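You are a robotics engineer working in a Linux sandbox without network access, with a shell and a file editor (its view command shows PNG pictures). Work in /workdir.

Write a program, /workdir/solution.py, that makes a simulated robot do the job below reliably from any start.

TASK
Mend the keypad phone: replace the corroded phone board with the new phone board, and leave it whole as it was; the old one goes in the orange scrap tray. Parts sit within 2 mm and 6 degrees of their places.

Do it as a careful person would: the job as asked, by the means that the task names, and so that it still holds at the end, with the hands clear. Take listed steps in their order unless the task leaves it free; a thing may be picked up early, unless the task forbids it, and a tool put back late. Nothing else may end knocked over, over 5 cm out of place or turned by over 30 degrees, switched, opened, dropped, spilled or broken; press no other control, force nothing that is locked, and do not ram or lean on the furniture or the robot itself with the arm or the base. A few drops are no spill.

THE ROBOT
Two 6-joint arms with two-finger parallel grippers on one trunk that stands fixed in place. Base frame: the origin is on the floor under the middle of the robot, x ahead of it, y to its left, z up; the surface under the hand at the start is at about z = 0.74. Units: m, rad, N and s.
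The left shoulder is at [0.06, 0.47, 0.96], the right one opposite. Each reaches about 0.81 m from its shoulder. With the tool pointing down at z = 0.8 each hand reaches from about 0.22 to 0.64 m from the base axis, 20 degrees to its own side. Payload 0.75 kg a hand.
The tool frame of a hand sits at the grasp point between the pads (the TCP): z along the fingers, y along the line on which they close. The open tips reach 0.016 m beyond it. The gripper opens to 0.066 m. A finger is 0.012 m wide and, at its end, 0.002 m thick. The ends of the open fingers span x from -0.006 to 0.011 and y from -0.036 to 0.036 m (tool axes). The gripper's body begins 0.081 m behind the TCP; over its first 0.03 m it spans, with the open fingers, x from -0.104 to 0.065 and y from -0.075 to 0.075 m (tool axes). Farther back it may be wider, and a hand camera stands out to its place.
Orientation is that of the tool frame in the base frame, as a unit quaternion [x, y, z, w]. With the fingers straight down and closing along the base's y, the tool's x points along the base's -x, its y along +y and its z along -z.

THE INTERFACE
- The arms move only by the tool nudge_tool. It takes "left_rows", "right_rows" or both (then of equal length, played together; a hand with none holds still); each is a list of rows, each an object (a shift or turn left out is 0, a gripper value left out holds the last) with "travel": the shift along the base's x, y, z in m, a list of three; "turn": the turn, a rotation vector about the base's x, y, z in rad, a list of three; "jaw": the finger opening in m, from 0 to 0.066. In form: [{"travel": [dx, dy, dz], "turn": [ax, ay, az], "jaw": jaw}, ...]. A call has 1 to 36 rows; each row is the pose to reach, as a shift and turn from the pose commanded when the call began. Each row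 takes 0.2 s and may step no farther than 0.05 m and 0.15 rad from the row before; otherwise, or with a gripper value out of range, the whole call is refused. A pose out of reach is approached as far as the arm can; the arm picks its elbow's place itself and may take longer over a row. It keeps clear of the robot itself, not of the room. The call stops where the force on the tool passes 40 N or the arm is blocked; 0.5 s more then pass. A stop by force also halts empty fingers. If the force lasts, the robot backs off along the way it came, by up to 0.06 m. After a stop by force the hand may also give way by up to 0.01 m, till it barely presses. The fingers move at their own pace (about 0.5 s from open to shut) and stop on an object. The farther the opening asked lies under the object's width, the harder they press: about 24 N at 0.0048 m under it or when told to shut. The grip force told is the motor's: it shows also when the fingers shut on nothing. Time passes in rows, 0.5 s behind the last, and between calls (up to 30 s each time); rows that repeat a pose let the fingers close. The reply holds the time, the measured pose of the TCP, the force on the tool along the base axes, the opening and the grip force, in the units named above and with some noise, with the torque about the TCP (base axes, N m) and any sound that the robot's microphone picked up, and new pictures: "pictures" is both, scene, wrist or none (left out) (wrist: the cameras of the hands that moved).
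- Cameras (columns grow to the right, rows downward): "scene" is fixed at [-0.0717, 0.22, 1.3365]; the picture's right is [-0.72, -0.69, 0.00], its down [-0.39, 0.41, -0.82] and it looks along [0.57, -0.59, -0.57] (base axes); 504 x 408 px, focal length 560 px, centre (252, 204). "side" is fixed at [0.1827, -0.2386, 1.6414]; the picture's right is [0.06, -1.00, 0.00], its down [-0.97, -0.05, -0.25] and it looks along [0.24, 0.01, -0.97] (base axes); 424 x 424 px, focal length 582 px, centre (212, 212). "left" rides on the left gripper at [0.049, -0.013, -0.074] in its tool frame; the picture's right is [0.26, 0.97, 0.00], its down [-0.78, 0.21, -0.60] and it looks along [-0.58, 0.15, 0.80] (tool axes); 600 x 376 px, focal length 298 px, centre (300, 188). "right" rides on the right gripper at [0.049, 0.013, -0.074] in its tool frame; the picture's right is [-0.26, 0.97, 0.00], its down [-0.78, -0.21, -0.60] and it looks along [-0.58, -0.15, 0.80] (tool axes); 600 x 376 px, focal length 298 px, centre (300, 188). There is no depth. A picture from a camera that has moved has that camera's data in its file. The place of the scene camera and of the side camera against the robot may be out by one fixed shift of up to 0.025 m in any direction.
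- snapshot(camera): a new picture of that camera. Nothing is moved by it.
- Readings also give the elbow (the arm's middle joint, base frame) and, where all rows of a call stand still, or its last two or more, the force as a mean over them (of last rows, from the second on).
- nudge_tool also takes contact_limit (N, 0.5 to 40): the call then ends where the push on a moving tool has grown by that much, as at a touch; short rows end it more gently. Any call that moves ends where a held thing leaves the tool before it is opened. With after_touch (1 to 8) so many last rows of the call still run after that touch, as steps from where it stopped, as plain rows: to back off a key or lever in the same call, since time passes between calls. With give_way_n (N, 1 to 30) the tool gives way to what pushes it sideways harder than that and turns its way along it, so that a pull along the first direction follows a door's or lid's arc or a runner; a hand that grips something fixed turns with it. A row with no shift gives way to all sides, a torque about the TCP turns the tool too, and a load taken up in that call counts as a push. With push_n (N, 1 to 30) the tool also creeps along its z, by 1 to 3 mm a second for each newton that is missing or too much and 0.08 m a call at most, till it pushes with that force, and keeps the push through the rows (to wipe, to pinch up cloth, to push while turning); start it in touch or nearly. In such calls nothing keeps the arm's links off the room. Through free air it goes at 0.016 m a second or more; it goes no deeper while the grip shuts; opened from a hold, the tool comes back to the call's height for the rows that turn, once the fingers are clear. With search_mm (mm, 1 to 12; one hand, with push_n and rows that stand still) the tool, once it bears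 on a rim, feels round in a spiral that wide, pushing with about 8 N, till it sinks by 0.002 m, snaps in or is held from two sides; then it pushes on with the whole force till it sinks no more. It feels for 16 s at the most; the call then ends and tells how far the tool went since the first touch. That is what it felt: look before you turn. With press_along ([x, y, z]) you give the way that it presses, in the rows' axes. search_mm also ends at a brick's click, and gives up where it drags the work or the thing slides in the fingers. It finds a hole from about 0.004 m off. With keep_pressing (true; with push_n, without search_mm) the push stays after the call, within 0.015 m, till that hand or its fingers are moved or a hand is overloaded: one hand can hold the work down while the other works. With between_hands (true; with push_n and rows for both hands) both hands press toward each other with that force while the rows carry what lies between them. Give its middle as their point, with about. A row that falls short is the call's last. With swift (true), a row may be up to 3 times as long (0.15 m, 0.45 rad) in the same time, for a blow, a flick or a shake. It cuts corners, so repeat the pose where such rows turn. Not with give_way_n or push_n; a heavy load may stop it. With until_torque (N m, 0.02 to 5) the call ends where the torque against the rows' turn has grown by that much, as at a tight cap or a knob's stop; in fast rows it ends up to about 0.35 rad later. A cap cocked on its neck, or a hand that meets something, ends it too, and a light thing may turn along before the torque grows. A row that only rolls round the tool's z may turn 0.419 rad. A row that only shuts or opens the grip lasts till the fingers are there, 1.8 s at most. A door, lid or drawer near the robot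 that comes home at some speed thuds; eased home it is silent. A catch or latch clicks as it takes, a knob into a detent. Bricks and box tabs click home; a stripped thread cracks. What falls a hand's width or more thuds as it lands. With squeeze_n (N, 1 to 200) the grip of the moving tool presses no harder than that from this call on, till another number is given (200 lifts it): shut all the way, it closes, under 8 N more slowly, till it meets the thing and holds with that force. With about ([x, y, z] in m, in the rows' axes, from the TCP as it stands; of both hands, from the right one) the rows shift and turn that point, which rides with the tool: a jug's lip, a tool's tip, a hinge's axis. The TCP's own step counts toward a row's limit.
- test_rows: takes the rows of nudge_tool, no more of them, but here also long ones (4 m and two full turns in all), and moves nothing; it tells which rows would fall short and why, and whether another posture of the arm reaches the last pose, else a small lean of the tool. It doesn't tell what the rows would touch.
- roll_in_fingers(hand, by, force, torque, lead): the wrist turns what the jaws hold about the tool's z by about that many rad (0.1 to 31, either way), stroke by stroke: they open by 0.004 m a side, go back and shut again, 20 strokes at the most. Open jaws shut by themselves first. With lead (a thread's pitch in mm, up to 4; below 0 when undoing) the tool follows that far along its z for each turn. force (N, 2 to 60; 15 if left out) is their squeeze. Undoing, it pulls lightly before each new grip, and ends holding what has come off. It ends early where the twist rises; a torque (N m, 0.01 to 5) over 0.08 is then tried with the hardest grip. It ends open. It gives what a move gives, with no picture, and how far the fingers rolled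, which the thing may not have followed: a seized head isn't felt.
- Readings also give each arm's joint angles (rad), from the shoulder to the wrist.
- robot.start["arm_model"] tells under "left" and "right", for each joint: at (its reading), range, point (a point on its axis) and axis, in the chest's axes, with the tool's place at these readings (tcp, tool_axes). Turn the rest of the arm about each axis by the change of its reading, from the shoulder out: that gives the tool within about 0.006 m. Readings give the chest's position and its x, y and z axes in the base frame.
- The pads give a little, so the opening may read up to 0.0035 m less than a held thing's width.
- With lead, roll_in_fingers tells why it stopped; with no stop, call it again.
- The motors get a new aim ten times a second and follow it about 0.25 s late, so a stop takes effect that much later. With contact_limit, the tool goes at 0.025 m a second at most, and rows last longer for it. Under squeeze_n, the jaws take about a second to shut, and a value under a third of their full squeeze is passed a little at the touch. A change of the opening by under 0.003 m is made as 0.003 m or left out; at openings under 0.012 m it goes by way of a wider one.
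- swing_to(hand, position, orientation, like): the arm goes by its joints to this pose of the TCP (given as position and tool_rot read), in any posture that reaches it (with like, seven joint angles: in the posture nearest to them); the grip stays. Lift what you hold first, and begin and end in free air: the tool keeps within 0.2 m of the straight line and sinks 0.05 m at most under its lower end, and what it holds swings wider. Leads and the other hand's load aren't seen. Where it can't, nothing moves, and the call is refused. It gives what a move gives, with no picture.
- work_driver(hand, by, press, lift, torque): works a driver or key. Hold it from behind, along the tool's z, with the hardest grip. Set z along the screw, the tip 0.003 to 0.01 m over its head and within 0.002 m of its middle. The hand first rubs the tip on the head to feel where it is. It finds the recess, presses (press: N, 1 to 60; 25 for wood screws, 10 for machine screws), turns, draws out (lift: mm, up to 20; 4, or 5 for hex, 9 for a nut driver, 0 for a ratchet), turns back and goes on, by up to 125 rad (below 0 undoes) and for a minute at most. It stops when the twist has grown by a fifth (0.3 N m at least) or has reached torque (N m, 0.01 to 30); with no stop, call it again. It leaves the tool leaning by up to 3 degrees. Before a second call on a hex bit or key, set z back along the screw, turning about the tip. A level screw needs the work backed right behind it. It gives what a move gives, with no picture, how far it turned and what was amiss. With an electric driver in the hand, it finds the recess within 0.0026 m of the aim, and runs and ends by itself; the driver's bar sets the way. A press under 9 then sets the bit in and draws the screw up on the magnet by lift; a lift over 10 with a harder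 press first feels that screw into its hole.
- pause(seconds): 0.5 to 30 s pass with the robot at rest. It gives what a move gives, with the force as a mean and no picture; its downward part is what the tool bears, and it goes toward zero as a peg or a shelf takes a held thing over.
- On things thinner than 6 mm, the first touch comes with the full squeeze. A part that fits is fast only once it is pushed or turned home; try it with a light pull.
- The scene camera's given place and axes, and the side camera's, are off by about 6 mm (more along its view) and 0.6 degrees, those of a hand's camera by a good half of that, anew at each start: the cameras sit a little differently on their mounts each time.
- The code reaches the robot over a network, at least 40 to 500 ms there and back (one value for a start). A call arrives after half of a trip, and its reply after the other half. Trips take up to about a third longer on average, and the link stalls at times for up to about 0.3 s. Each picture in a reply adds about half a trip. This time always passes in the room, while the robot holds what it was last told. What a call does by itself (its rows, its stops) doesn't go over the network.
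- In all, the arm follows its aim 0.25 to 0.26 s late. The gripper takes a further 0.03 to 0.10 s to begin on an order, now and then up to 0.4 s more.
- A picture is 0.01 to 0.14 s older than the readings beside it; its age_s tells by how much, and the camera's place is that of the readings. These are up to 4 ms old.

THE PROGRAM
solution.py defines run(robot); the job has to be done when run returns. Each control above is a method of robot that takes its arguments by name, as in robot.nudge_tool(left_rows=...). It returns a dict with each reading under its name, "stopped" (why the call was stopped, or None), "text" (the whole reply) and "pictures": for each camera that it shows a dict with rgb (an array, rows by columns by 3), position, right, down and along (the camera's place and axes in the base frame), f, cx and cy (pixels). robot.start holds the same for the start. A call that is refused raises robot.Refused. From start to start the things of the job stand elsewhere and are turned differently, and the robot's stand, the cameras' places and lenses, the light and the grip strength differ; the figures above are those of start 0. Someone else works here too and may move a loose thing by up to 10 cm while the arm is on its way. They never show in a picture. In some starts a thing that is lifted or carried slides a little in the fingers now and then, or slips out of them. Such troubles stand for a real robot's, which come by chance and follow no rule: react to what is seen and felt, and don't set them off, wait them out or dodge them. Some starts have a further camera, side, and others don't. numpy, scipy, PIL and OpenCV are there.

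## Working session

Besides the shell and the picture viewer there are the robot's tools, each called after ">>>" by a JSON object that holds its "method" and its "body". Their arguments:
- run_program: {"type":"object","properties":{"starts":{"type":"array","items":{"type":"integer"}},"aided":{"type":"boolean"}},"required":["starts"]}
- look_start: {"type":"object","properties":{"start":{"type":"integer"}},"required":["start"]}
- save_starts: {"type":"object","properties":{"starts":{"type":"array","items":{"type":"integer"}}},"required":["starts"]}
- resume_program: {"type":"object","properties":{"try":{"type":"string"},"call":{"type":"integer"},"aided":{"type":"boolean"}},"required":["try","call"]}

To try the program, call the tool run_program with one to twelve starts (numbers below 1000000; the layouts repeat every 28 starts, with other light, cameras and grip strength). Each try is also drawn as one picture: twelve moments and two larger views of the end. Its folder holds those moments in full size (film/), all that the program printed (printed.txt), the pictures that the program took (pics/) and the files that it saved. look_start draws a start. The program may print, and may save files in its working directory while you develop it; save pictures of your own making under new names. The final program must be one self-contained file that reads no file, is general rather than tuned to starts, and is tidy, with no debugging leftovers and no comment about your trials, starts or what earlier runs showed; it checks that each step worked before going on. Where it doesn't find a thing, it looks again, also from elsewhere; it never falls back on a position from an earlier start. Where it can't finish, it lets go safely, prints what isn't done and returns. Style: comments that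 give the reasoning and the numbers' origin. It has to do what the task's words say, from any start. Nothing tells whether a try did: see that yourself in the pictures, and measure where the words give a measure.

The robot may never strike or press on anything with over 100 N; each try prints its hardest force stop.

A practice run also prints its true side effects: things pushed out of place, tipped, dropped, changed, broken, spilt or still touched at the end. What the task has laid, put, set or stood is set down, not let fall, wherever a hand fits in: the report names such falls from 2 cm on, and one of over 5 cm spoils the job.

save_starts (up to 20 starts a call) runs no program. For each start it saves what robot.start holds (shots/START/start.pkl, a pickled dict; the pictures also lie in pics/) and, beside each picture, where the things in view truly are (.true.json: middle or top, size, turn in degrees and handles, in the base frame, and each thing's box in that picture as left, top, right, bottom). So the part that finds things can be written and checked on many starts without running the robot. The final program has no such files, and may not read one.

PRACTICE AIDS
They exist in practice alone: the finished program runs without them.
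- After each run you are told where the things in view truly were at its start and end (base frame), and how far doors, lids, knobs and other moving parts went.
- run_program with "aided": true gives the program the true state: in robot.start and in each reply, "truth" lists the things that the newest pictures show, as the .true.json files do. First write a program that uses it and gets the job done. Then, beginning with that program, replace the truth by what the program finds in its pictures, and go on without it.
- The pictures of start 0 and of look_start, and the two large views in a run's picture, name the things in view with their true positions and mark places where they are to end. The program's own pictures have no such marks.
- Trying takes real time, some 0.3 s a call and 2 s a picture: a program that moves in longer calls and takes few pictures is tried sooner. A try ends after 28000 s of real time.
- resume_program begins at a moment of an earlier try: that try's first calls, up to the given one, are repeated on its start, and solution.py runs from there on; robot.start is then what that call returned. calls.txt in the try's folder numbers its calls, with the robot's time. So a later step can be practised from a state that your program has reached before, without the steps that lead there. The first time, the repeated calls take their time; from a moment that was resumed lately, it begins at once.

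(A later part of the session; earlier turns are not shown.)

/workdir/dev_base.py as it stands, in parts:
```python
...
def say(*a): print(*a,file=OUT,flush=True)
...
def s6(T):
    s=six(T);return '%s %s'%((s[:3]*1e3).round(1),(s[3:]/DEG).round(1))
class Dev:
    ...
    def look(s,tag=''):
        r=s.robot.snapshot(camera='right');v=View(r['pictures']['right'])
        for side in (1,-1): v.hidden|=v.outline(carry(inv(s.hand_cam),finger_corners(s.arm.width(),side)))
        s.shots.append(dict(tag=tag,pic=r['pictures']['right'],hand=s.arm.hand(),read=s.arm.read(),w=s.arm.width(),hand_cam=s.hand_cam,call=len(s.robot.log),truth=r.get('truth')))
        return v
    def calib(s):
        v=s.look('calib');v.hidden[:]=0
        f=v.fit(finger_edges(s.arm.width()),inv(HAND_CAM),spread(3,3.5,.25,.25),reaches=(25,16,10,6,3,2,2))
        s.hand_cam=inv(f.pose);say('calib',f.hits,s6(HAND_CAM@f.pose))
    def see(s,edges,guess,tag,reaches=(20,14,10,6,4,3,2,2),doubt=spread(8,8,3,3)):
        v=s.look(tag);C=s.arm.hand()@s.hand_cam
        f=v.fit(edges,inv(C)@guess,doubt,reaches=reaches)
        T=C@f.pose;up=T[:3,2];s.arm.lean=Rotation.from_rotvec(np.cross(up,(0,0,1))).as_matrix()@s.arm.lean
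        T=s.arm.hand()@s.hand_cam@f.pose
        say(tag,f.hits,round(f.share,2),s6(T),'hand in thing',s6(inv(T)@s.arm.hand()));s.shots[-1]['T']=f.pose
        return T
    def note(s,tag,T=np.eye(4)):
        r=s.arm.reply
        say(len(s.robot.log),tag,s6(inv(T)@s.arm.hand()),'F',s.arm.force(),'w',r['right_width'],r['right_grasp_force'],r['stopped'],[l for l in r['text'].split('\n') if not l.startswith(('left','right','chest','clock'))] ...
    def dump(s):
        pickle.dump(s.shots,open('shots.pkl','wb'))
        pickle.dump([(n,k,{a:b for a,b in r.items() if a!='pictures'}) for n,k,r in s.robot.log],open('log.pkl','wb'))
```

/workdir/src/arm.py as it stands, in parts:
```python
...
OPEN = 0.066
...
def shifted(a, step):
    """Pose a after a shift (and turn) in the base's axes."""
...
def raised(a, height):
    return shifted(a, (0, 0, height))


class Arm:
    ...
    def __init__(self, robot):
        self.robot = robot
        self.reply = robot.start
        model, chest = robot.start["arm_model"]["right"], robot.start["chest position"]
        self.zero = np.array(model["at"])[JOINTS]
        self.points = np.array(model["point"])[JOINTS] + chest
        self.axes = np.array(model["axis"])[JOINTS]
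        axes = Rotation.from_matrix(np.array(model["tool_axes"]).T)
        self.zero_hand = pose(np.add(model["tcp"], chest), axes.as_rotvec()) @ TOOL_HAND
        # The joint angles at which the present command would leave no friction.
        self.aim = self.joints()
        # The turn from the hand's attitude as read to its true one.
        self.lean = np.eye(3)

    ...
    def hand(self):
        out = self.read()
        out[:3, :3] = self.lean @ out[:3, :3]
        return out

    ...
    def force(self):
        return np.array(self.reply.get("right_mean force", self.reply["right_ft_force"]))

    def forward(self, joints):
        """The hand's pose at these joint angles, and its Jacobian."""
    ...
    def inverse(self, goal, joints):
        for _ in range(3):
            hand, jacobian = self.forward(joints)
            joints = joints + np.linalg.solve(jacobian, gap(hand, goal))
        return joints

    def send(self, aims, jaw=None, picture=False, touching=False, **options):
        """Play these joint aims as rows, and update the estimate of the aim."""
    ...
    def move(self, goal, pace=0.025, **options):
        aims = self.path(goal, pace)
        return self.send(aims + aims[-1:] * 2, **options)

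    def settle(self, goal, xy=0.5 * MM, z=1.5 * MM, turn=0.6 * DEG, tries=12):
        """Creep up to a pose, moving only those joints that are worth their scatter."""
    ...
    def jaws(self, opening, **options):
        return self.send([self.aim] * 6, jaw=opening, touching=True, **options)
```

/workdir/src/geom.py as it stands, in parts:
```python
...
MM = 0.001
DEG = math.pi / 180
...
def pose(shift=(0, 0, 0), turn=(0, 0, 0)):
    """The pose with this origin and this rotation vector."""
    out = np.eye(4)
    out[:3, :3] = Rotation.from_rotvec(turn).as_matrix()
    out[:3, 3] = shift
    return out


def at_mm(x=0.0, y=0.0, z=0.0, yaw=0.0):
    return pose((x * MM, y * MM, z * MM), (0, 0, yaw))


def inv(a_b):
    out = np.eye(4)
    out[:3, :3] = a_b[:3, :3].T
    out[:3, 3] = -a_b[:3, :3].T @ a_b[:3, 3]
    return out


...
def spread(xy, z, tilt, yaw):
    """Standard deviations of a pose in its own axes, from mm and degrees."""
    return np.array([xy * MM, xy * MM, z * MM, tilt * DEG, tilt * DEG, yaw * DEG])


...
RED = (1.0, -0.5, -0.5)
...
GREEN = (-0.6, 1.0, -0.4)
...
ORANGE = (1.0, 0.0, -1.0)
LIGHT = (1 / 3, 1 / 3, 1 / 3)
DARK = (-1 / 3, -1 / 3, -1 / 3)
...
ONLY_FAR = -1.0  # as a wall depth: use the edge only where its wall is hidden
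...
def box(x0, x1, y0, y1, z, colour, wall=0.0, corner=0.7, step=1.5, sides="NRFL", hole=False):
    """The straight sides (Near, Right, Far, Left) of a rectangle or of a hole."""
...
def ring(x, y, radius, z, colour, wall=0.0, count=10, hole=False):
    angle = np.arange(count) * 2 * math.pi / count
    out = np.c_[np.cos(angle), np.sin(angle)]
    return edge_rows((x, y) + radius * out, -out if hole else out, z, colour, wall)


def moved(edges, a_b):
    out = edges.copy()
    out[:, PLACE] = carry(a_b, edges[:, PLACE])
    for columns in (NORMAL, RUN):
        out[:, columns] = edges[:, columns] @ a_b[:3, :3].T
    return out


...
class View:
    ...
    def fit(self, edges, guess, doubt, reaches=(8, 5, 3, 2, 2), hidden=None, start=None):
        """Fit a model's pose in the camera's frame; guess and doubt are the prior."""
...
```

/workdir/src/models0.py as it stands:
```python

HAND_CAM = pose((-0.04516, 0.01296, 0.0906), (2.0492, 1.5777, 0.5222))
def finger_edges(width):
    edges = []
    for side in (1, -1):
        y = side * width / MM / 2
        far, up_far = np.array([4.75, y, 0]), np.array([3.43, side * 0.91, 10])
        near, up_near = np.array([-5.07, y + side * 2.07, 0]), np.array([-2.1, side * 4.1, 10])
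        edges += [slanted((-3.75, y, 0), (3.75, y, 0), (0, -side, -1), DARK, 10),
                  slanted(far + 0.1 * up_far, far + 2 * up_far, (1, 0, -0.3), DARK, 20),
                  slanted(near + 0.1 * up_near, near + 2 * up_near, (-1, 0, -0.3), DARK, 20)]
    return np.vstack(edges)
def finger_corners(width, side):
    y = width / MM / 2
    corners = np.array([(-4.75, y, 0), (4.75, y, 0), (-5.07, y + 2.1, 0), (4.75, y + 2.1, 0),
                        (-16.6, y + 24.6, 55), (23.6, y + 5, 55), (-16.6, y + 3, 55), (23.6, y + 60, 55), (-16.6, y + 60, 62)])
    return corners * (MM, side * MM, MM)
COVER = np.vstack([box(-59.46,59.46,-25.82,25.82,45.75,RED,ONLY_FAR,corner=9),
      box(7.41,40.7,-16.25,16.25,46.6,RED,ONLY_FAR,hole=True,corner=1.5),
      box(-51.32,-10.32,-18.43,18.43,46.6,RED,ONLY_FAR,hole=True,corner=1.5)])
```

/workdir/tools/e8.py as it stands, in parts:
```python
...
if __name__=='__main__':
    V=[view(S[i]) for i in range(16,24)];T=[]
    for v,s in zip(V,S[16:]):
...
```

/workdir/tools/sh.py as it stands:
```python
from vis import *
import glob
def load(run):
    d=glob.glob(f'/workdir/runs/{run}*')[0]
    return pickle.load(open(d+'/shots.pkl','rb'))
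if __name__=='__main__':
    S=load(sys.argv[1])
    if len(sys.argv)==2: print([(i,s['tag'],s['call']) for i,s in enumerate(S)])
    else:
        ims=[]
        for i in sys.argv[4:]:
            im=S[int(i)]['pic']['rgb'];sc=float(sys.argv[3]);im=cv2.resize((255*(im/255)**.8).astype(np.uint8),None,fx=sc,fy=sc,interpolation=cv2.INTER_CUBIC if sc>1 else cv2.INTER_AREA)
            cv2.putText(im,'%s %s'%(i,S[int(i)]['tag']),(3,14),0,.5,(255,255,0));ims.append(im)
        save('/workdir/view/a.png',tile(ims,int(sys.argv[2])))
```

View /workdir/view/a.png

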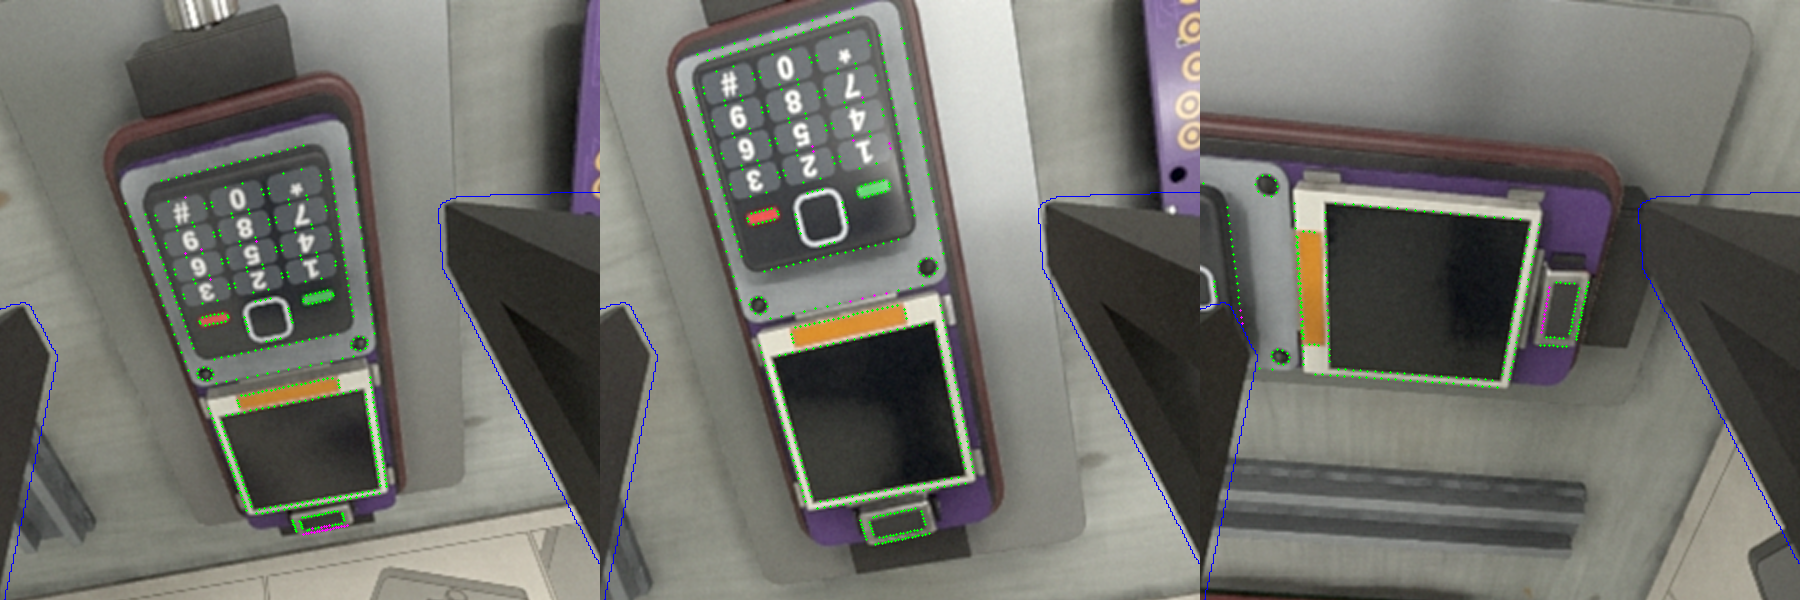

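```bash
cd /workdir; sed -i 's/V=\[view(S\[i\]) for i in range(16,24)\];T=\[\]/del S[20];V=[view(S[i]) for i in range(16,23)];T=[]/; s/kz=46.9/kz=46.6/' tools/e8.py; python3 tools/e8.py | grep rms
cat >> src/models0.py <<'E'
def keypad_edges():
    top = 46.6
    edges = [box(4.2, 6.25, 7.85, 13.85, top, GREEN, step=0.8, corner=0.5),
             box(4.2, 6.25, -13.85, -7.85, top, RED, step=0.8, corner=0.5),
             box(3.07, 13.1, -4.68, 4.68, top, LIGHT, corner=2.7, step=1),
             box(-23.1, 15.4, -17.25, 17.25, 46.1, DARK, wall=5.1, corner=3),
             box(-25.8, 25.8, -21.46, 21.46, 41.0, LIGHT, wall=ONLY_FAR, corner=4, step=2.5)]
    for x in -1.37 - 5.72 * np.arange(4):
        for y in (-10.64, 0, 10.64):
            edges.append(box(x - 2.43, x + 2.43, y - 4.71, y + 4.71, top, LIGHT, corner=1.5, step=3))
    return np.vstack(edges + [ring(22.5, y, 1.86, 41.0, DARK) for y in (-18, 18)])
KEYPAD = keypad_edges()
SCREEN = np.vstack([box(-21, 21, -19, 19, 44.4, LIGHT, wall=ONLY_FAR, corner=1.5),
                    box(-15.8, 19.33, -17.3, 17.3, 44.4, DARK, corner=1),
                    box(-20.76, -16.6, -11.85, 11.85, 44.4, ORANGE, step=1, sides="NRL")])
EAR = np.vstack([box(-4.1, 4.1, -7.9, 7.9, 44.5, LIGHT, wall=ONLY_FAR, step=0.8, corner=1.2),
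                 box(-2.7, 2.7, -6, 6, 44.5, DARK, step=0.8)])
E
cat > dev_x2.py <<'E'
def run(robot):
    if 'arm_model' not in robot.start: robot.start['arm_model']=pickle.load(open('/workdir/shots/0/start.pkl','rb'))['arm_model']
    d=Dev(robot);a=d.arm
    E=lambda a,b,c:pose((0,0,0),Rotation.from_euler('xyz',[a,b,c],degrees=True).as_rotvec())
    ALL=np.vstack([moved(KEYPAD,at_mm(-27)),moved(SCREEN,at_mm(21.8))])
    def fine(model,T,tag):
        v=d.look(tag);C=a.hand()@d.hand_cam
        f=v.fit(model,inv(C)@T,spread(3,1,.2,3),reaches=(6,4,3,2,2));N=C@f.pose
        say(tag,f.hits,round(f.share,2),s6(inv(T)@N),'hand in thing',s6(inv(N)@a.hand()));d.shots[-1]['T']=f.pose
        return N
    def pick(model,T,x,z,w,name,sq=15):
        a.move(T@at_mm(x,0,62));a.move(T@at_mm(x,0,54),jaw=(w+9)*MM);T=fine(model,T,name)
        a.settle(T@at_mm(x,0,50));T=fine(model,T,name)
        a.move(T@at_mm(x,0,z+1),pace=.003);a.settle(T@at_mm(x,0,z),z=.0005,xy=.0008);d.note('down',T);T=fine(model,T,name)
        a.jaws(0,squeeze_n=sq);d.note('grip',T);fine(model,T,name+' grip')
        H=inv(a.hand())@T
        a.move(raised(a.hand(),.006),pace=.0015);d.note('lift',T);fine(model,a.hand()@H,name+' lift')
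        a.move(raised(a.hand(),.008),pace=.003);d.note('lift',T);fine(model,a.hand()@H,name+' lift')
        return H
    def put(G,w):
        a.move(shifted(a.hand(),(G[0,3]-a.hand()[0,3],G[1,3]-a.hand()[1,3],.005)));d.look('over')
        a.move(raised(G,.012));a.settle(raised(G,.008));d.look('over')
        for k in range(12):
            T=a.forward(a.aim)[0];a.send([a.inverse(raised(T,-.002),a.aim)]*3,touching=True)
            if a.force()[2]>3:break
        d.note('lower',G);d.look('put');a.jaws((w+12)*MM);a.move(raised(a.hand(),.02),pace=.005);d.look('left');a.move(raised(a.hand(),.04));d.look('left')
    def tour(ps,tag):
        a.jaws(OPEN)
        for p,R in ps:
            a.move(raised(a.hand(),.012));a.move(P@at_mm(*p)@R);d.look(tag)
    try:
        a.move(pose((0.35,-0.33,0.88)));d.calib()
        a.move(pose((0.42,-0.245,0.82)));a.move(pose((0.42,-0.245,0.82)))
        a.lean=Rotation.from_rotvec(np.array([-.8,1.3,0])*DEG).as_matrix()
        P=d.see(ALL,pose((0.4435,-0.2415,0.7405),(0,0,.04)),'phone',reaches=(8,6,4,3,2,2))
        a.move(P@at_mm(-20,0,60));P=d.see(ALL,P,'phone',reaches=(8,6,4,3,2,2))
        R=P@at_mm(-15-1,-105+3,0,-.04)
        pick(KEYPAD,P@at_mm(-27),-2,42.5,34.5,'keypad');put(R@at_mm(-50,0,15.5),34.5)
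        a.move(P@at_mm(30,0,65));P=d.see(SCREEN,P@at_mm(21.8),'screen',reaches=(8,6,4,3,2,2),doubt=spread(4,2,.3,1))@at_mm(-21.8)
        pick(EAR,P@at_mm(49.7),0.5,41.5,16,'ear',10);put(P@at_mm(-40,-68,2.5),16)
        a.move(P@at_mm(0,0,70))
        pick(SCREEN,P@at_mm(21.8),0,40.5,38,'screen');put(R@at_mm(30,0,13.5),38)
        a.move(P@at_mm(0,0,70))
        say('TOUR',len(d.robot.log))
        tour([((-40,0,70),E(0,0,0)),((0,0,55),E(0,0,0)),((35,0,52),E(0,0,0)),((-10,0,65),E(0,20,0)),((-20,10,58),E(0,0,-70)),((20,25,50),E(25,0,0)@E(0,0,-80)),((0,-20,60),E(0,0,70))],'board')
        a.move(P@at_mm(0,0,70));say('BOARD',len(d.robot.log))
    finally: d.dump()
E
cat src/geom.py src/arm.py src/models0.py dev_base.py dev_x2.py > solution.py
```

```text
rms px 0.227 g1=6.23(0.06) gy0=7.84(0.08) rc=8.08(0.07) ro=5.01(0.05) rw=4.68(0.05) b0=-23.15(0.10) b1=15.36(0.07) bw=17.25(0.05) bz=46.07(0.11) mz=41.06(0.11) m0=-25.81(0.12) m1=25.80(0.10) mw=21.45(0.06) p0=-1.38(0.06) pr=5.72(0.03) pc=10.63(0.04) pl=2.44(0.03) pw=4.71(0.03) hx=22.46(0.08) hy=17.94(0.07) hr=1.86(0.04) sx=21.77(0.11) sy=0.03(0.06) sa=0.37(0.10) sz=44.43(0.14) sl=20.97(0.07) d0=-15.79(0.08) d1=19.32(0.09) dw=17.31(0.04) dz=0.08(0.09) o0=-20.74(0.08) ow=11.83(0.06) ex=49.68(0.19) ey=0.38(0.10) ea=2.87(0.57) el=4.19(0.08) ew=7.87(0.10) ez=44.67(0.22) il=2.74(0.05) iw=5.96(0.06) gy1=13.86(0.09)
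```

>>> {"method": "resume_program", "body": {"try": "006_start0", "call": 60, "aided": true}}

```text
start 0: the program ran to its end; ended at 270 s after 169 calls; force stops 0; side effects: none; picture: runs/007_start0/film.png
truly, at the start (base frame, m): new phone board middle [0.441, -0.15, 0.755], turned -89.0 degrees; small phone screen middle [0.467, -0.245, 0.782], turned -90.0 degrees; black keypad middle [0.418, -0.245, 0.783], turned -90.0 degrees; red front cover middle [0.445, -0.245, 0.78], turned -90.0 degrees; scrap top [0.445, -0.05, 0.744], turned -90.0 degrees; woofer middle [0.315, 0.105, 0.756], turned -90.0 degrees; woofer middle [0.405, 0.105, 0.756], turned -90.0 degrees; orange scrap tray middle [0.445, -0.05, 0.751], turned -90.0 degrees; tweeter middle [0.49, 0.105, 0.752], turned -90.0 degrees; blue board rest middle [0.44, -0.15, 0.746], turned -89.0 degrees; grey front panel middle [0.405, 0.197, 0.748], turned -90.0 degrees; grey parts rest middle [0.43, -0.35, 0.746], turned -90.0 degrees; phone holder middle [0.445, -0.245, 0.762], turned -90.0 degrees; green parts rest middle [0.43, -0.425, 0.746], turned -90.0 degrees; phone leaflet middle [0.625, -0.274, 0.887], turned -88.0 degrees; brown speaker cabinet middle [0.405, 0.3, 0.771], turned -90.0 degrees
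truly, at the end (base frame, m): new phone board middle [0.441, -0.15, 0.755], turned -89.0 degrees; small phone screen middle [0.463, -0.346, 0.754], turned -93.0 degrees; earpiece middle [0.408, -0.317, 0.742], turned -90.0 degrees; black keypad middle [0.401, -0.361, 0.756], turned -88.0 degrees; red front cover middle [0.438, -0.422, 0.758], turned -90.0 degrees; corroded phone board middle [0.445, -0.246, 0.779], turned -90.0 degrees; scrap top [0.445, -0.05, 0.744], turned -90.0 degrees; phone holder middle [0.445, -0.245, 0.762], turned -90.0 degrees; blue board rest middle [0.44, -0.15, 0.746], turned -89.0 degrees; grey parts rest middle [0.431, -0.352, 0.746], turned -90.0 degrees; phone leaflet middle [0.629, -0.273, 0.887], turned -89.0 degrees; green parts rest middle [0.43, -0.425, 0.746], turned -90.0 degrees; orange scrap tray middle [0.445, -0.05, 0.751], turned -90.0 degrees; woofer middle [0.315, 0.105, 0.756], turned -90.0 degrees; grey front panel middle [0.405, 0.197, 0.748], turned -90.0 degrees; brown speaker cabinet middle [0.405, 0.3, 0.771], turned -90.0 degrees
```

```bash
cd /workdir; D=$(ls -d runs/* | tail -1); echo $D; cat $D/out.txt; sed -n '55,62p' runs/006_start0/calls.txt; python3 tools/sh.py ${D#runs/}
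```

```text
runs/007_start0
calib 93 [-2.3  0.1  7.3] [ 0.1  0.1 -0.2]
phone 485 1.0 [ 443.6 -241.3  740.9] [0.  0.  2.4] hand in thing [-24.   -3.4  77.4] [-1.1  1.2 -2.4]
phone 487 1.0 [ 443.7 -241.5  741. ] [-0.  -0.   2.4] hand in thing [-18.7  -0.   61.6] [ 0.1 -0.   0.2]
keypad 288 0.99 [-0.3  0.7 -0.4] [0.  0.1 0. ] hand in thing [-1.9 -1.8 54.1] [-0.3  0.   0.1]
keypad 293 0.99 [0.1 0.  0.1] [ 0.1  0.  -0.1] hand in thing [-2.3  0.2 50. ] [0.3 0.1 0.2]
26 down [-1.9 -0.4 42.7] [ 0.  -0.   0.2] F [ 0.  -0.2  1.3] w 0.044 0.1 None []
keypad 286 0.98 [ 0. -0.  0.] [0.  0.  0.1] hand in thing [-2.  -0.4 42.7] [ 0.  -0.1  0.1]
28 grip [-2.4 -0.3 42. ] [ 0.  -0.1  0.1] F [-0.37 -0.84  2.17] w 0.0343 13.8 None []
keypad grip 244 0.99 [-0.1 -0.3 -0.3] [0.  0.  0.6] hand in thing [-2.4 -0.  42.2] [-0.  -0.1 -0.5]
30 lift [-2.7 -0.7 46.8] [-0.1  0.2 -0.1] F [ 0.66  0.31 -2.16] w 0.0343 13.4 None []
keypad lift 242 0.98 [-0.1 -0.3 -0.2] [ 0.  -0.   0.6] hand in thing [-2.3 -0.  42.2] [-0.  -0.1 -0.5]
32 lift [-3.4 -0.7 54. ] [-0.2  0.3 -0.1] F [ 0.28 -0.01 -2.33] w 0.0343 13.4 None []
keypad lift 230 0.93 [-0.1 -0.3 -0.2] [0.  0.  0.6] hand in thing [-2.3 -0.  42.2] [-0.  -0.1 -0.5]
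50 lower [ 5.8  2.  -1.1] [ 0.3 -1.4 -0.1] F [-0.89 -0.72  5.39] w 0.0343 13.8 None []
screen 191 1.0 [ 466.1 -243.3  740.5] [-0.   0.   2.9] hand in thing [ 8.   4.1 60.8] [ 0.2 -0.  -0.3]
ear 60 1.0 [ 0.3 -0.8  0.3] [-0. -0.  2.] hand in thing [ 0.9  1.8 53.8] [ 0.4 -0.  -2. ]
ear 60 1.0 [-0.3  0.1  0.1] [-0.  -0.   0.7] hand in thing [ 0.9 -0.5 49.8] [-0.2 -0.1 -0.4]
73 down [ 0.3  0.6 41.2] [ 0.1  0.2 -0.3] F [-3.  -1.  -0.2] w 0.0255 0.0 None []
ear 57 0.95 [-0.7  0.4 -0. ] [ 0.  -0.  -0.3] hand in thing [ 1.   0.3 41.2] [ 0.1  0.2 -0. ]
75 grip [ 1.5  0.4 41.4] [0.1 0.2 0.1] F [-2.72 -1.26 -0.11] w 0.0155 8.8 None []
ear grip 46 0.98 [0.4 0.4 0.3] [-0.  -0.  -0.2] hand in thing [ 1.1  0.  41.1] [0.1 0.2 0.3]
77 lift [ 0.9 -0.  42.8] [0.1 0.5 0.1] F [ 1.94  1.11 -1.72] w 0.0155 8.3 None []
ear lift 46 0.98 [0.4 0.4 0.3] [-0.  -0.  -0.3] hand in thing [ 1.1  0.  41.1] [0.1 0.3 0.4]
79 lift [-0.4 -0.5 48.5] [-0.1  0.8  0.1] F [ 0.29  0.2  -1.7 ] w 0.0155 8.6 None []
ear lift 45 0.96 [0.3 0.4 0.3] [-0.  -0.  -0.3] hand in thing [ 1.1 -0.  41.1] [0.1 0.3 0.4]
95 lower [ 0.4  0.3 -0.7] [-0.1 -0.7 -0.1] F [-0.95 -0.88  6.01] w 0.0155 9.1 None []
screen 191 1.0 [-0.7  0.9 -0.1] [-0.   0.   0.5] hand in thing [ 1.  -0.7 55.5] [ 0.1 -0.3 -0.5]
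screen 191 1.0 [-0.  -0.  -0.2] [-0.  -0.   0.1] hand in thing [-0.1 -0.5 50.1] [ 0.1  0.1 -0.3]
111 down [ 0.6 -0.1 40.6] [ 0.2 -0.3  0.1] F [2.5 1.2 0.4] w 0.0475 0.0 None []
screen 191 1.0 [0.1 0.  0.2] [-0. -0.  0.] hand in thing [ 0.5 -0.1 40.4] [ 0.2 -0.3  0. ]
113 grip [ 0.4 -0.7 40.4] [ 0.1 -0.3 -0.2] F [1.35 0.07 0.04] w 0.0372 13.7 None []
screen grip 156 1.0 [-0.2 -0.7  0.2] [ 0.  -0.  -0.1] hand in thing [ 0.6 -0.  40.2] [ 0.1 -0.3 -0.1]
115 lift [-1.5 -1.6 44.2] [-0.1  0.1 -0.2] F [-0.21  0.   -1.74] w 0.0372 12.9 None []
screen lift 156 1.0 [-0.2 -0.7  0.1] [ 0.   0.  -0.1] hand in thing [ 0.5 -0.  40.3] [ 0.1 -0.3 -0.1]
117 lift [-2.1 -1.9 51.4] [-0.1  0.3 -0.2] F [ 0.24  0.04 -1.99] w 0.0372 12.9 None []
screen lift 156 1.0 [-0.2 -0.7  0.1] [ 0.   0.  -0.1] hand in thing [ 0.5 -0.1 40.3] [ 0.1 -0.3 -0.1]
139 lower [ 2.  -0.2 -1.5] [-0.1 -0.8 -0.2] F [-2.19 -0.64  7.93] w 0.0372 13.3 None []
TOUR 146
BOARD 169
55 62.7 s nudge_tool
56 62.9 s snapshot
57 65.1 s nudge_tool
58 65.3 s snapshot
59 67.1 s nudge_tool
60 67.3 s snapshot
61 68.7 s nudge_tool
62 71.4 s nudge_tool
[(0, 'calib', 2), (1, 'phone', 5), (2, 'phone', 7), (3, 'keypad', 10), (4, 'keypad', 22), (5, 'keypad', 27), (6, 'keypad grip', 29), (7, 'keypad lift', 31), (8, 'keypad lift', 33), (9, 'over', 35), (10, 'over', 40), (11, 'put', 51), (12, 'left', 54), (13, 'left', 56), (14, 'screen', 58), (15, 'ear', 61), (16, 'ear', 71), (17, 'ear', 74), (18, 'ear grip', 76), (19, 'ear lift', 78), (20, 'ear lift', 80), (21, 'over', 82), (22, 'over', 88), (23, 'put', 96), (24, 'left', 99), (25, 'left', 101), (26, 'screen', 105), (27, 'screen', 108), (28, 'screen', 112), (29, 'screen grip', 114), (30, 'screen lift', 116), (31, 'screen lift', 118), (32, 'over', 120), (33, 'over', 131), (34, 'put', 140), (35, 'left',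 143), (36, 'left', 145), (37, 'board', 150), (38, 'board', 153), (39, 'board', 156), (40, 'board', 159), (41, 'board', 162), (42, 'board', 165), (43, 'board', 168)]
```

```bash
cd /workdir && ls -la . src tools && cat src/geom.py
```

```text
.:
total 80
drwxr-xr-x  9 agent agent  4096 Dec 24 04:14 .
drwxr-xr-x 22 root  root   4096 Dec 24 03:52 ..
-rw-r--r--  1 agent agent  2145 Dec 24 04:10 dev_base.py
-rw-r--r--  1 agent agent  3462 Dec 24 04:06 dev_ctl.py
-rw-r--r--  1 agent agent  1758 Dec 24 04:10 dev_x1.py
-rw-r--r--  1 agent agent  3062 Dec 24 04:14 dev_x2.py
drwxr-xr-x  2 agent agent  4096 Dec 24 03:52 pics
drwxr-xr-x  9 agent agent  4096 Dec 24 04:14 runs
drwxr-xr-x 30 agent agent  4096 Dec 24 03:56 shots
-rw-r--r--  1 agent agent 24444 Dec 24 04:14 solution.py
drwxr-xr-x  2 agent agent  4096 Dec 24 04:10 src
drwxr-xr-x  3 agent agent  4096 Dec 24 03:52 start0
drwxr-xr-x  2 agent agent  4096 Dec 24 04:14 tools
drwxr-xr-x  2 agent agent  4096 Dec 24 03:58 view

src:
total 32
drwxr-xr-x 2 agent agent  4096 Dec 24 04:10 .
drwxr-xr-x 9 agent agent  4096 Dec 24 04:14 ..
-rw-r--r-- 1 agent agent  6652 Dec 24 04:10 arm.py
-rw-r--r-- 1 agent agent 10267 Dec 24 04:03 geom.py
-rw-r--r-- 1 agent agent  2318 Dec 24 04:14 models0.py

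tools:
total 60
drwxr-xr-x 2 agent agent 4096 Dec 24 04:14 .
drwxr-xr-x 9 agent agent 4096 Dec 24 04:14 ..
-rw-r--r-- 1 agent agent 1617 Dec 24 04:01 common.py
-rw-r--r-- 1 agent agent 1154 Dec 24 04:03 e1.py
-rw-r--r-- 1 agent agent  661 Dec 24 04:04 e2.py
-rw-r--r-- 1 agent agent 2016 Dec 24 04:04 e3.py
-rw-r--r-- 1 agent agent 1805 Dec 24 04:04 e4.py
-rw-r--r-- 1 agent agent 1242 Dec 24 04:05 e5.py
-rw-r--r-- 1 agent agent  531 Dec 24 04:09 e6.py
-rw-r--r-- 1 agent agent  540 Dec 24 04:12 e7.py
-rw-r--r-- 1 agent agent 2534 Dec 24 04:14 e8.py
-rw-r--r-- 1 agent agent  775 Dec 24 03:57 lay.py
-rw-r--r-- 1 agent agent  747 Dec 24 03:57 mont.py
-rw-r--r-- 1 agent agent  671 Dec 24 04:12 sh.py
-rw-r--r-- 1 agent agent 3945 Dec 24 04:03 vis.py
import math

import cv2
import numpy as np
from scipy import ndimage
from scipy.spatial.transform import Rotation

MM = 0.001
DEG = math.pi / 180


# ---------------------------------------------------------------- frames
# A pose is a 4 x 4 matrix. "a_b" is frame b as seen from frame a.

def pose(shift=(0, 0, 0), turn=(0, 0, 0)):
    """The pose with this origin and this rotation vector."""
    out = np.eye(4)
    out[:3, :3] = Rotation.from_rotvec(turn).as_matrix()
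    out[:3, 3] = shift
    return out


def at_mm(x=0.0, y=0.0, z=0.0, yaw=0.0):
    return pose((x * MM, y * MM, z * MM), (0, 0, yaw))


def inv(a_b):
    out = np.eye(4)
    out[:3, :3] = a_b[:3, :3].T
    out[:3, 3] = -a_b[:3, :3].T @ a_b[:3, 3]
    return out


def carry(a_b, points):
    return np.asarray(points) @ a_b[:3, :3].T + a_b[:3, 3]


def turn_of(a_b):
    return Rotation.from_matrix(a_b[:3, :3]).as_rotvec()


def yaw_of(a_b):
    return math.atan2(a_b[1, 0], a_b[0, 0])


def six(a_b):
    return np.r_[a_b[:3, 3], turn_of(a_b)]


def spread(xy, z, tilt, yaw):
    """Standard deviations of a pose in its own axes, from mm and degrees."""
    return np.array([xy * MM, xy * MM, z * MM, tilt * DEG, tilt * DEG, yaw * DEG])


# ---------------------------------------------------------------- edge models
# Colour weights: the weighted sum of r, g, b is higher inside an outline than
# outside. Differences of channels ignore shadows and glare on grey things.
RED = (1.0, -0.5, -0.5)
PURPLE = (0.3, -1.0, 0.7)
GOLD = (0.6, 0.4, -1.0)
GREEN = (-0.6, 1.0, -0.4)
BLUE = (-1.0, 0.2, 0.8)
ORANGE = (1.0, 0.0, -1.0)
LIGHT = (1 / 3, 1 / 3, 1 / 3)
DARK = (-1 / 3, -1 / 3, -1 / 3)

# An edge model is an array with a row for each sample point: place (3),
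# outward normal (3), depth of the wall under the edge, colour weights (3),
# direction of the edge (3).
PLACE, NORMAL, WALL, COLOUR, RUN = slice(0, 3), slice(3, 6), 6, slice(7, 10), slice(10, 13)
ONLY_FAR = -1.0  # as a wall depth: use the edge only where its wall is hidden


def edge_rows(points, normals, z, colour, wall):
    n = len(points)
    normals = np.c_[normals, np.zeros(n)]
    return np.c_[np.asarray(points) * MM, np.full(n, z * MM), normals, np.full(n, wall * MM),
                 np.tile(colour, (n, 1)), np.cross((0, 0, 1), normals)]


def slanted(a, b, outward, colour, count):
    """An edge between two points in space (mm)."""
    a, b = np.array(a, float) * MM, np.array(b, float) * MM
    points = a + np.outer((np.arange(count) + 0.5) / count, b - a)
    rest = np.r_[outward, 0, colour, (b - a) / np.linalg.norm(b - a)]
    return np.c_[points, np.tile(rest, (count, 1))]


def line(a, b, z, colour, wall=0.0, step=1.5):
    """A level edge from a to b (mm), with the coloured side on its left."""
    a, b = np.array(a, float), np.array(b, float)
    length = np.linalg.norm(b - a)
    n = max(2, round(length / step))
    points = a + np.outer((np.arange(n) + 0.5) / n, b - a)
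    normal = np.array([b[1] - a[1], a[0] - b[0]]) / length
    return edge_rows(points, np.tile(normal, (n, 1)), z, colour, wall)


def box(x0, x1, y0, y1, z, colour, wall=0.0, corner=0.7, step=1.5, sides="NRFL", hole=False):
    """The straight sides (Near, Right, Far, Left) of a rectangle or of a hole."""
    c = corner
    ends = {"N": ((x0, y1 - c), (x0, y0 + c)), "R": ((x0 + c, y0), (x1 - c, y0)),
            "F": ((x1, y0 + c), (x1, y1 - c)), "L": ((x1 - c, y1), (x0 + c, y1))}
    order = -1 if hole else 1
    return np.vstack([line(*ends[s][::order], z, colour, wall, step) for s in sides])


def ring(x, y, radius, z, colour, wall=0.0, count=10, hole=False):
    angle = np.arange(count) * 2 * math.pi / count
    out = np.c_[np.cos(angle), np.sin(angle)]
    return edge_rows((x, y) + radius * out, -out if hole else out, z, colour, wall)


def moved(edges, a_b):
    out = edges.copy()
    out[:, PLACE] = carry(a_b, edges[:, PLACE])
    for columns in (NORMAL, RUN):
        out[:, columns] = edges[:, columns] @ a_b[:3, :3].T
    return out


# ---------------------------------------------------------------- pictures

class View:
    """One picture, the camera's pose as it is read, and what is hidden in it."""

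    def __init__(self, picture):
        self.rgb = np.asarray(picture["rgb"], np.float32)
        self.f = picture["f"]
        self.centre = np.array([picture["cx"], picture["cy"]])
        axes = np.array([picture["right"], picture["down"], picture["along"]]).T
        self.read = pose(picture["position"], Rotation.from_matrix(axes).as_rotvec())
        self.hidden = np.zeros(self.rgb.shape[:2], np.uint8)

    def project(self, points):
        return self.centre + self.f * points[..., :2] / np.maximum(points[..., 2:], 1e-3)

    def sample(self, pixels, image=None):
        """Values at these places; the middle of the first pixel is (0.5, 0.5)."""
        grid = (pixels - 0.5).astype(np.float32)
        return cv2.remap(self.rgb if image is None else image, grid[..., 0], grid[..., 1],
                         cv2.INTER_LINEAR, borderMode=cv2.BORDER_REPLICATE)

    def shows(self, pixels, hidden):
        rows, columns = hidden.shape
        u, v = np.floor(pixels).astype(int).T
        inside = (u >= 3) & (u < columns - 3) & (v >= 3) & (v < rows - 3)
        return inside & (hidden[v.clip(0, rows - 1), u.clip(0, columns - 1)] == 0)

    def outline(self, points, margin=3):
        """Mask of the convex hull of points that are given in the camera's frame."""
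        mask = np.zeros_like(self.hidden)
        pixels = np.round(self.project(points).clip(-4000, 4000)).astype(np.int32)
        hull = cv2.convexHull(pixels)
        cv2.fillConvexPoly(mask, hull, 1)
        if margin:
            cv2.polylines(mask, [hull], True, 1, 2 * margin)
        return mask

    def find_edges(self, edges, cam_thing, reach, hidden):
        """Seek each visible model point along its normal, within reach pixels.

        Gives the indices of the visible points, their places, their normals in
        the picture, the found places along these normals and the contrasts.
        """
        place = edges[:, PLACE].copy()
        eye = inv(cam_thing)[:3, 3]
        sight = eye - place
        facing = np.sum(sight * edges[:, NORMAL], 1) / np.linalg.norm(sight, axis=1)
        # A wall that faces the camera carries the colour down to its foot.
        place[:, 2] -= np.where(facing > 0, np.maximum(edges[:, WALL], 0), 0)
        usable = (edges[:, WALL] >= 0) | (facing < 0.03)
        in_cam = carry(cam_thing, place)
        pixel = self.project(in_cam)
        index = np.flatnonzero(usable & (in_cam[:, 2] > 0.02) & self.shows(pixel, hidden))
        place, pixel, normal3 = place[index], pixel[index], edges[index, NORMAL]
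        if len(index) == 0:
            return index, place, pixel, np.zeros(0), np.zeros(0)
        tangent = self.project(carry(cam_thing, place + 1e-4 * edges[index, RUN])) - pixel
        tangent /= np.linalg.norm(tangent, axis=1, keepdims=True)
        normal = tangent[:, ::-1] * (1, -1)
        outward = self.project(carry(cam_thing, place + 1e-4 * normal3)) - pixel
        normal *= np.sign(np.sum(normal * outward, 1, keepdims=True))
        steps = np.arange(-reach - 3, reach + 3.01, 0.5)
        lines = pixel[:, None] + steps[:, None] * normal[:, None]
        rgb = sum(self.sample(lines + k * tangent[:, None]) for k in (-1, 0, 1)) / 3
        signal = np.einsum("nsc,nc->ns", rgb, edges[index, COLOUR])
        # The fall of the signal per pixel, smoothed over about the lens's blur.
        fall = -2 * ndimage.gaussian_filter1d(signal, 1.4, axis=1, order=1, mode="nearest")
        peak = (fall[:, 1:-1] >= fall[:, :-2]) & (fall[:, 1:-1] > fall[:, 2:])
        near = np.exp(-0.5 * (steps[1:-1] / (0.7 * reach)) ** 2) * (abs(steps[1:-1]) <= reach)
        merit = np.sqrt(fall[:, 1:-1].clip(0)) * peak * near
        best = merit.argmax(1) + 1
        rows = np.arange(len(index))
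        before, top, after = (fall[rows, best + k] for k in (-1, 0, 1))
        bend = np.minimum(before - 2 * top + after, -1e-6)
        offset = steps[best] + 0.25 * ((before - after) / bend).clip(-1, 1)
        contrast = np.where(merit.max(1) > 0, top, 0)
        return index, place, normal, np.sum(normal * pixel, 1) + offset, contrast

    def fit(self, edges, guess, doubt, reaches=(8, 5, 3, 2, 2), hidden=None, start=None):
        """Fit a model's pose in the camera's frame; guess and doubt are the prior."""
        hidden = self.hidden if hidden is None else self.hidden | hidden
        cam_thing = (guess if start is None else start).copy()
        prior = np.diag(1 / doubt ** 2)
        for reach in reaches:
            index, place, normal, found, contrast = self.find_edges(edges, cam_thing, reach, hidden)
            if len(index) < 8:
                return Fit(cam_thing, 0, len(index), doubt)
            # Grain gives falls of up to about 1.5 grey levels per pixel.
            trust = ((contrast - 1.5) / 4).clip(0, 1)
            for scale in np.geomspace(reach, max(0.5, reach / 5), 4):
                in_cam = carry(cam_thing, place)
                miss = found - np.sum(normal * self.project(in_cam), 1)
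                push = self.f / in_cam[:, 2:] * np.c_[
                    normal, -np.sum(normal * in_cam[:, :2], 1) / in_cam[:, 2]]
                push = push @ cam_thing[:3, :3]
                jacobian = np.c_[push, np.cross(place, push)]
                # Neighbouring points err alike, so each counts as good to 1 pixel.
                weight = trust / (1 + (miss / scale) ** 2) ** 2
                information = jacobian.T @ (weight[:, None] * jacobian) + prior
                pull = jacobian.T @ (weight * miss) - prior @ six(inv(guess) @ cam_thing)
                step = np.linalg.solve(information, pull)
                cam_thing = cam_thing @ pose(step[:3], step[3:])
        hits = int(np.sum((abs(miss) < 1.0) & (trust > 0.3)))
        return Fit(cam_thing, hits, len(index), np.sqrt(np.diag(np.linalg.inv(information))))


class Fit:
    """A fitted pose, how many of the visible model points agree, and its doubt."""

    def __init__(self, cam_thing, hits, visible, doubt):
        self.pose, self.hits, self.doubt = cam_thing, hits, doubt
        self.share = hits / max(visible, 1)
```

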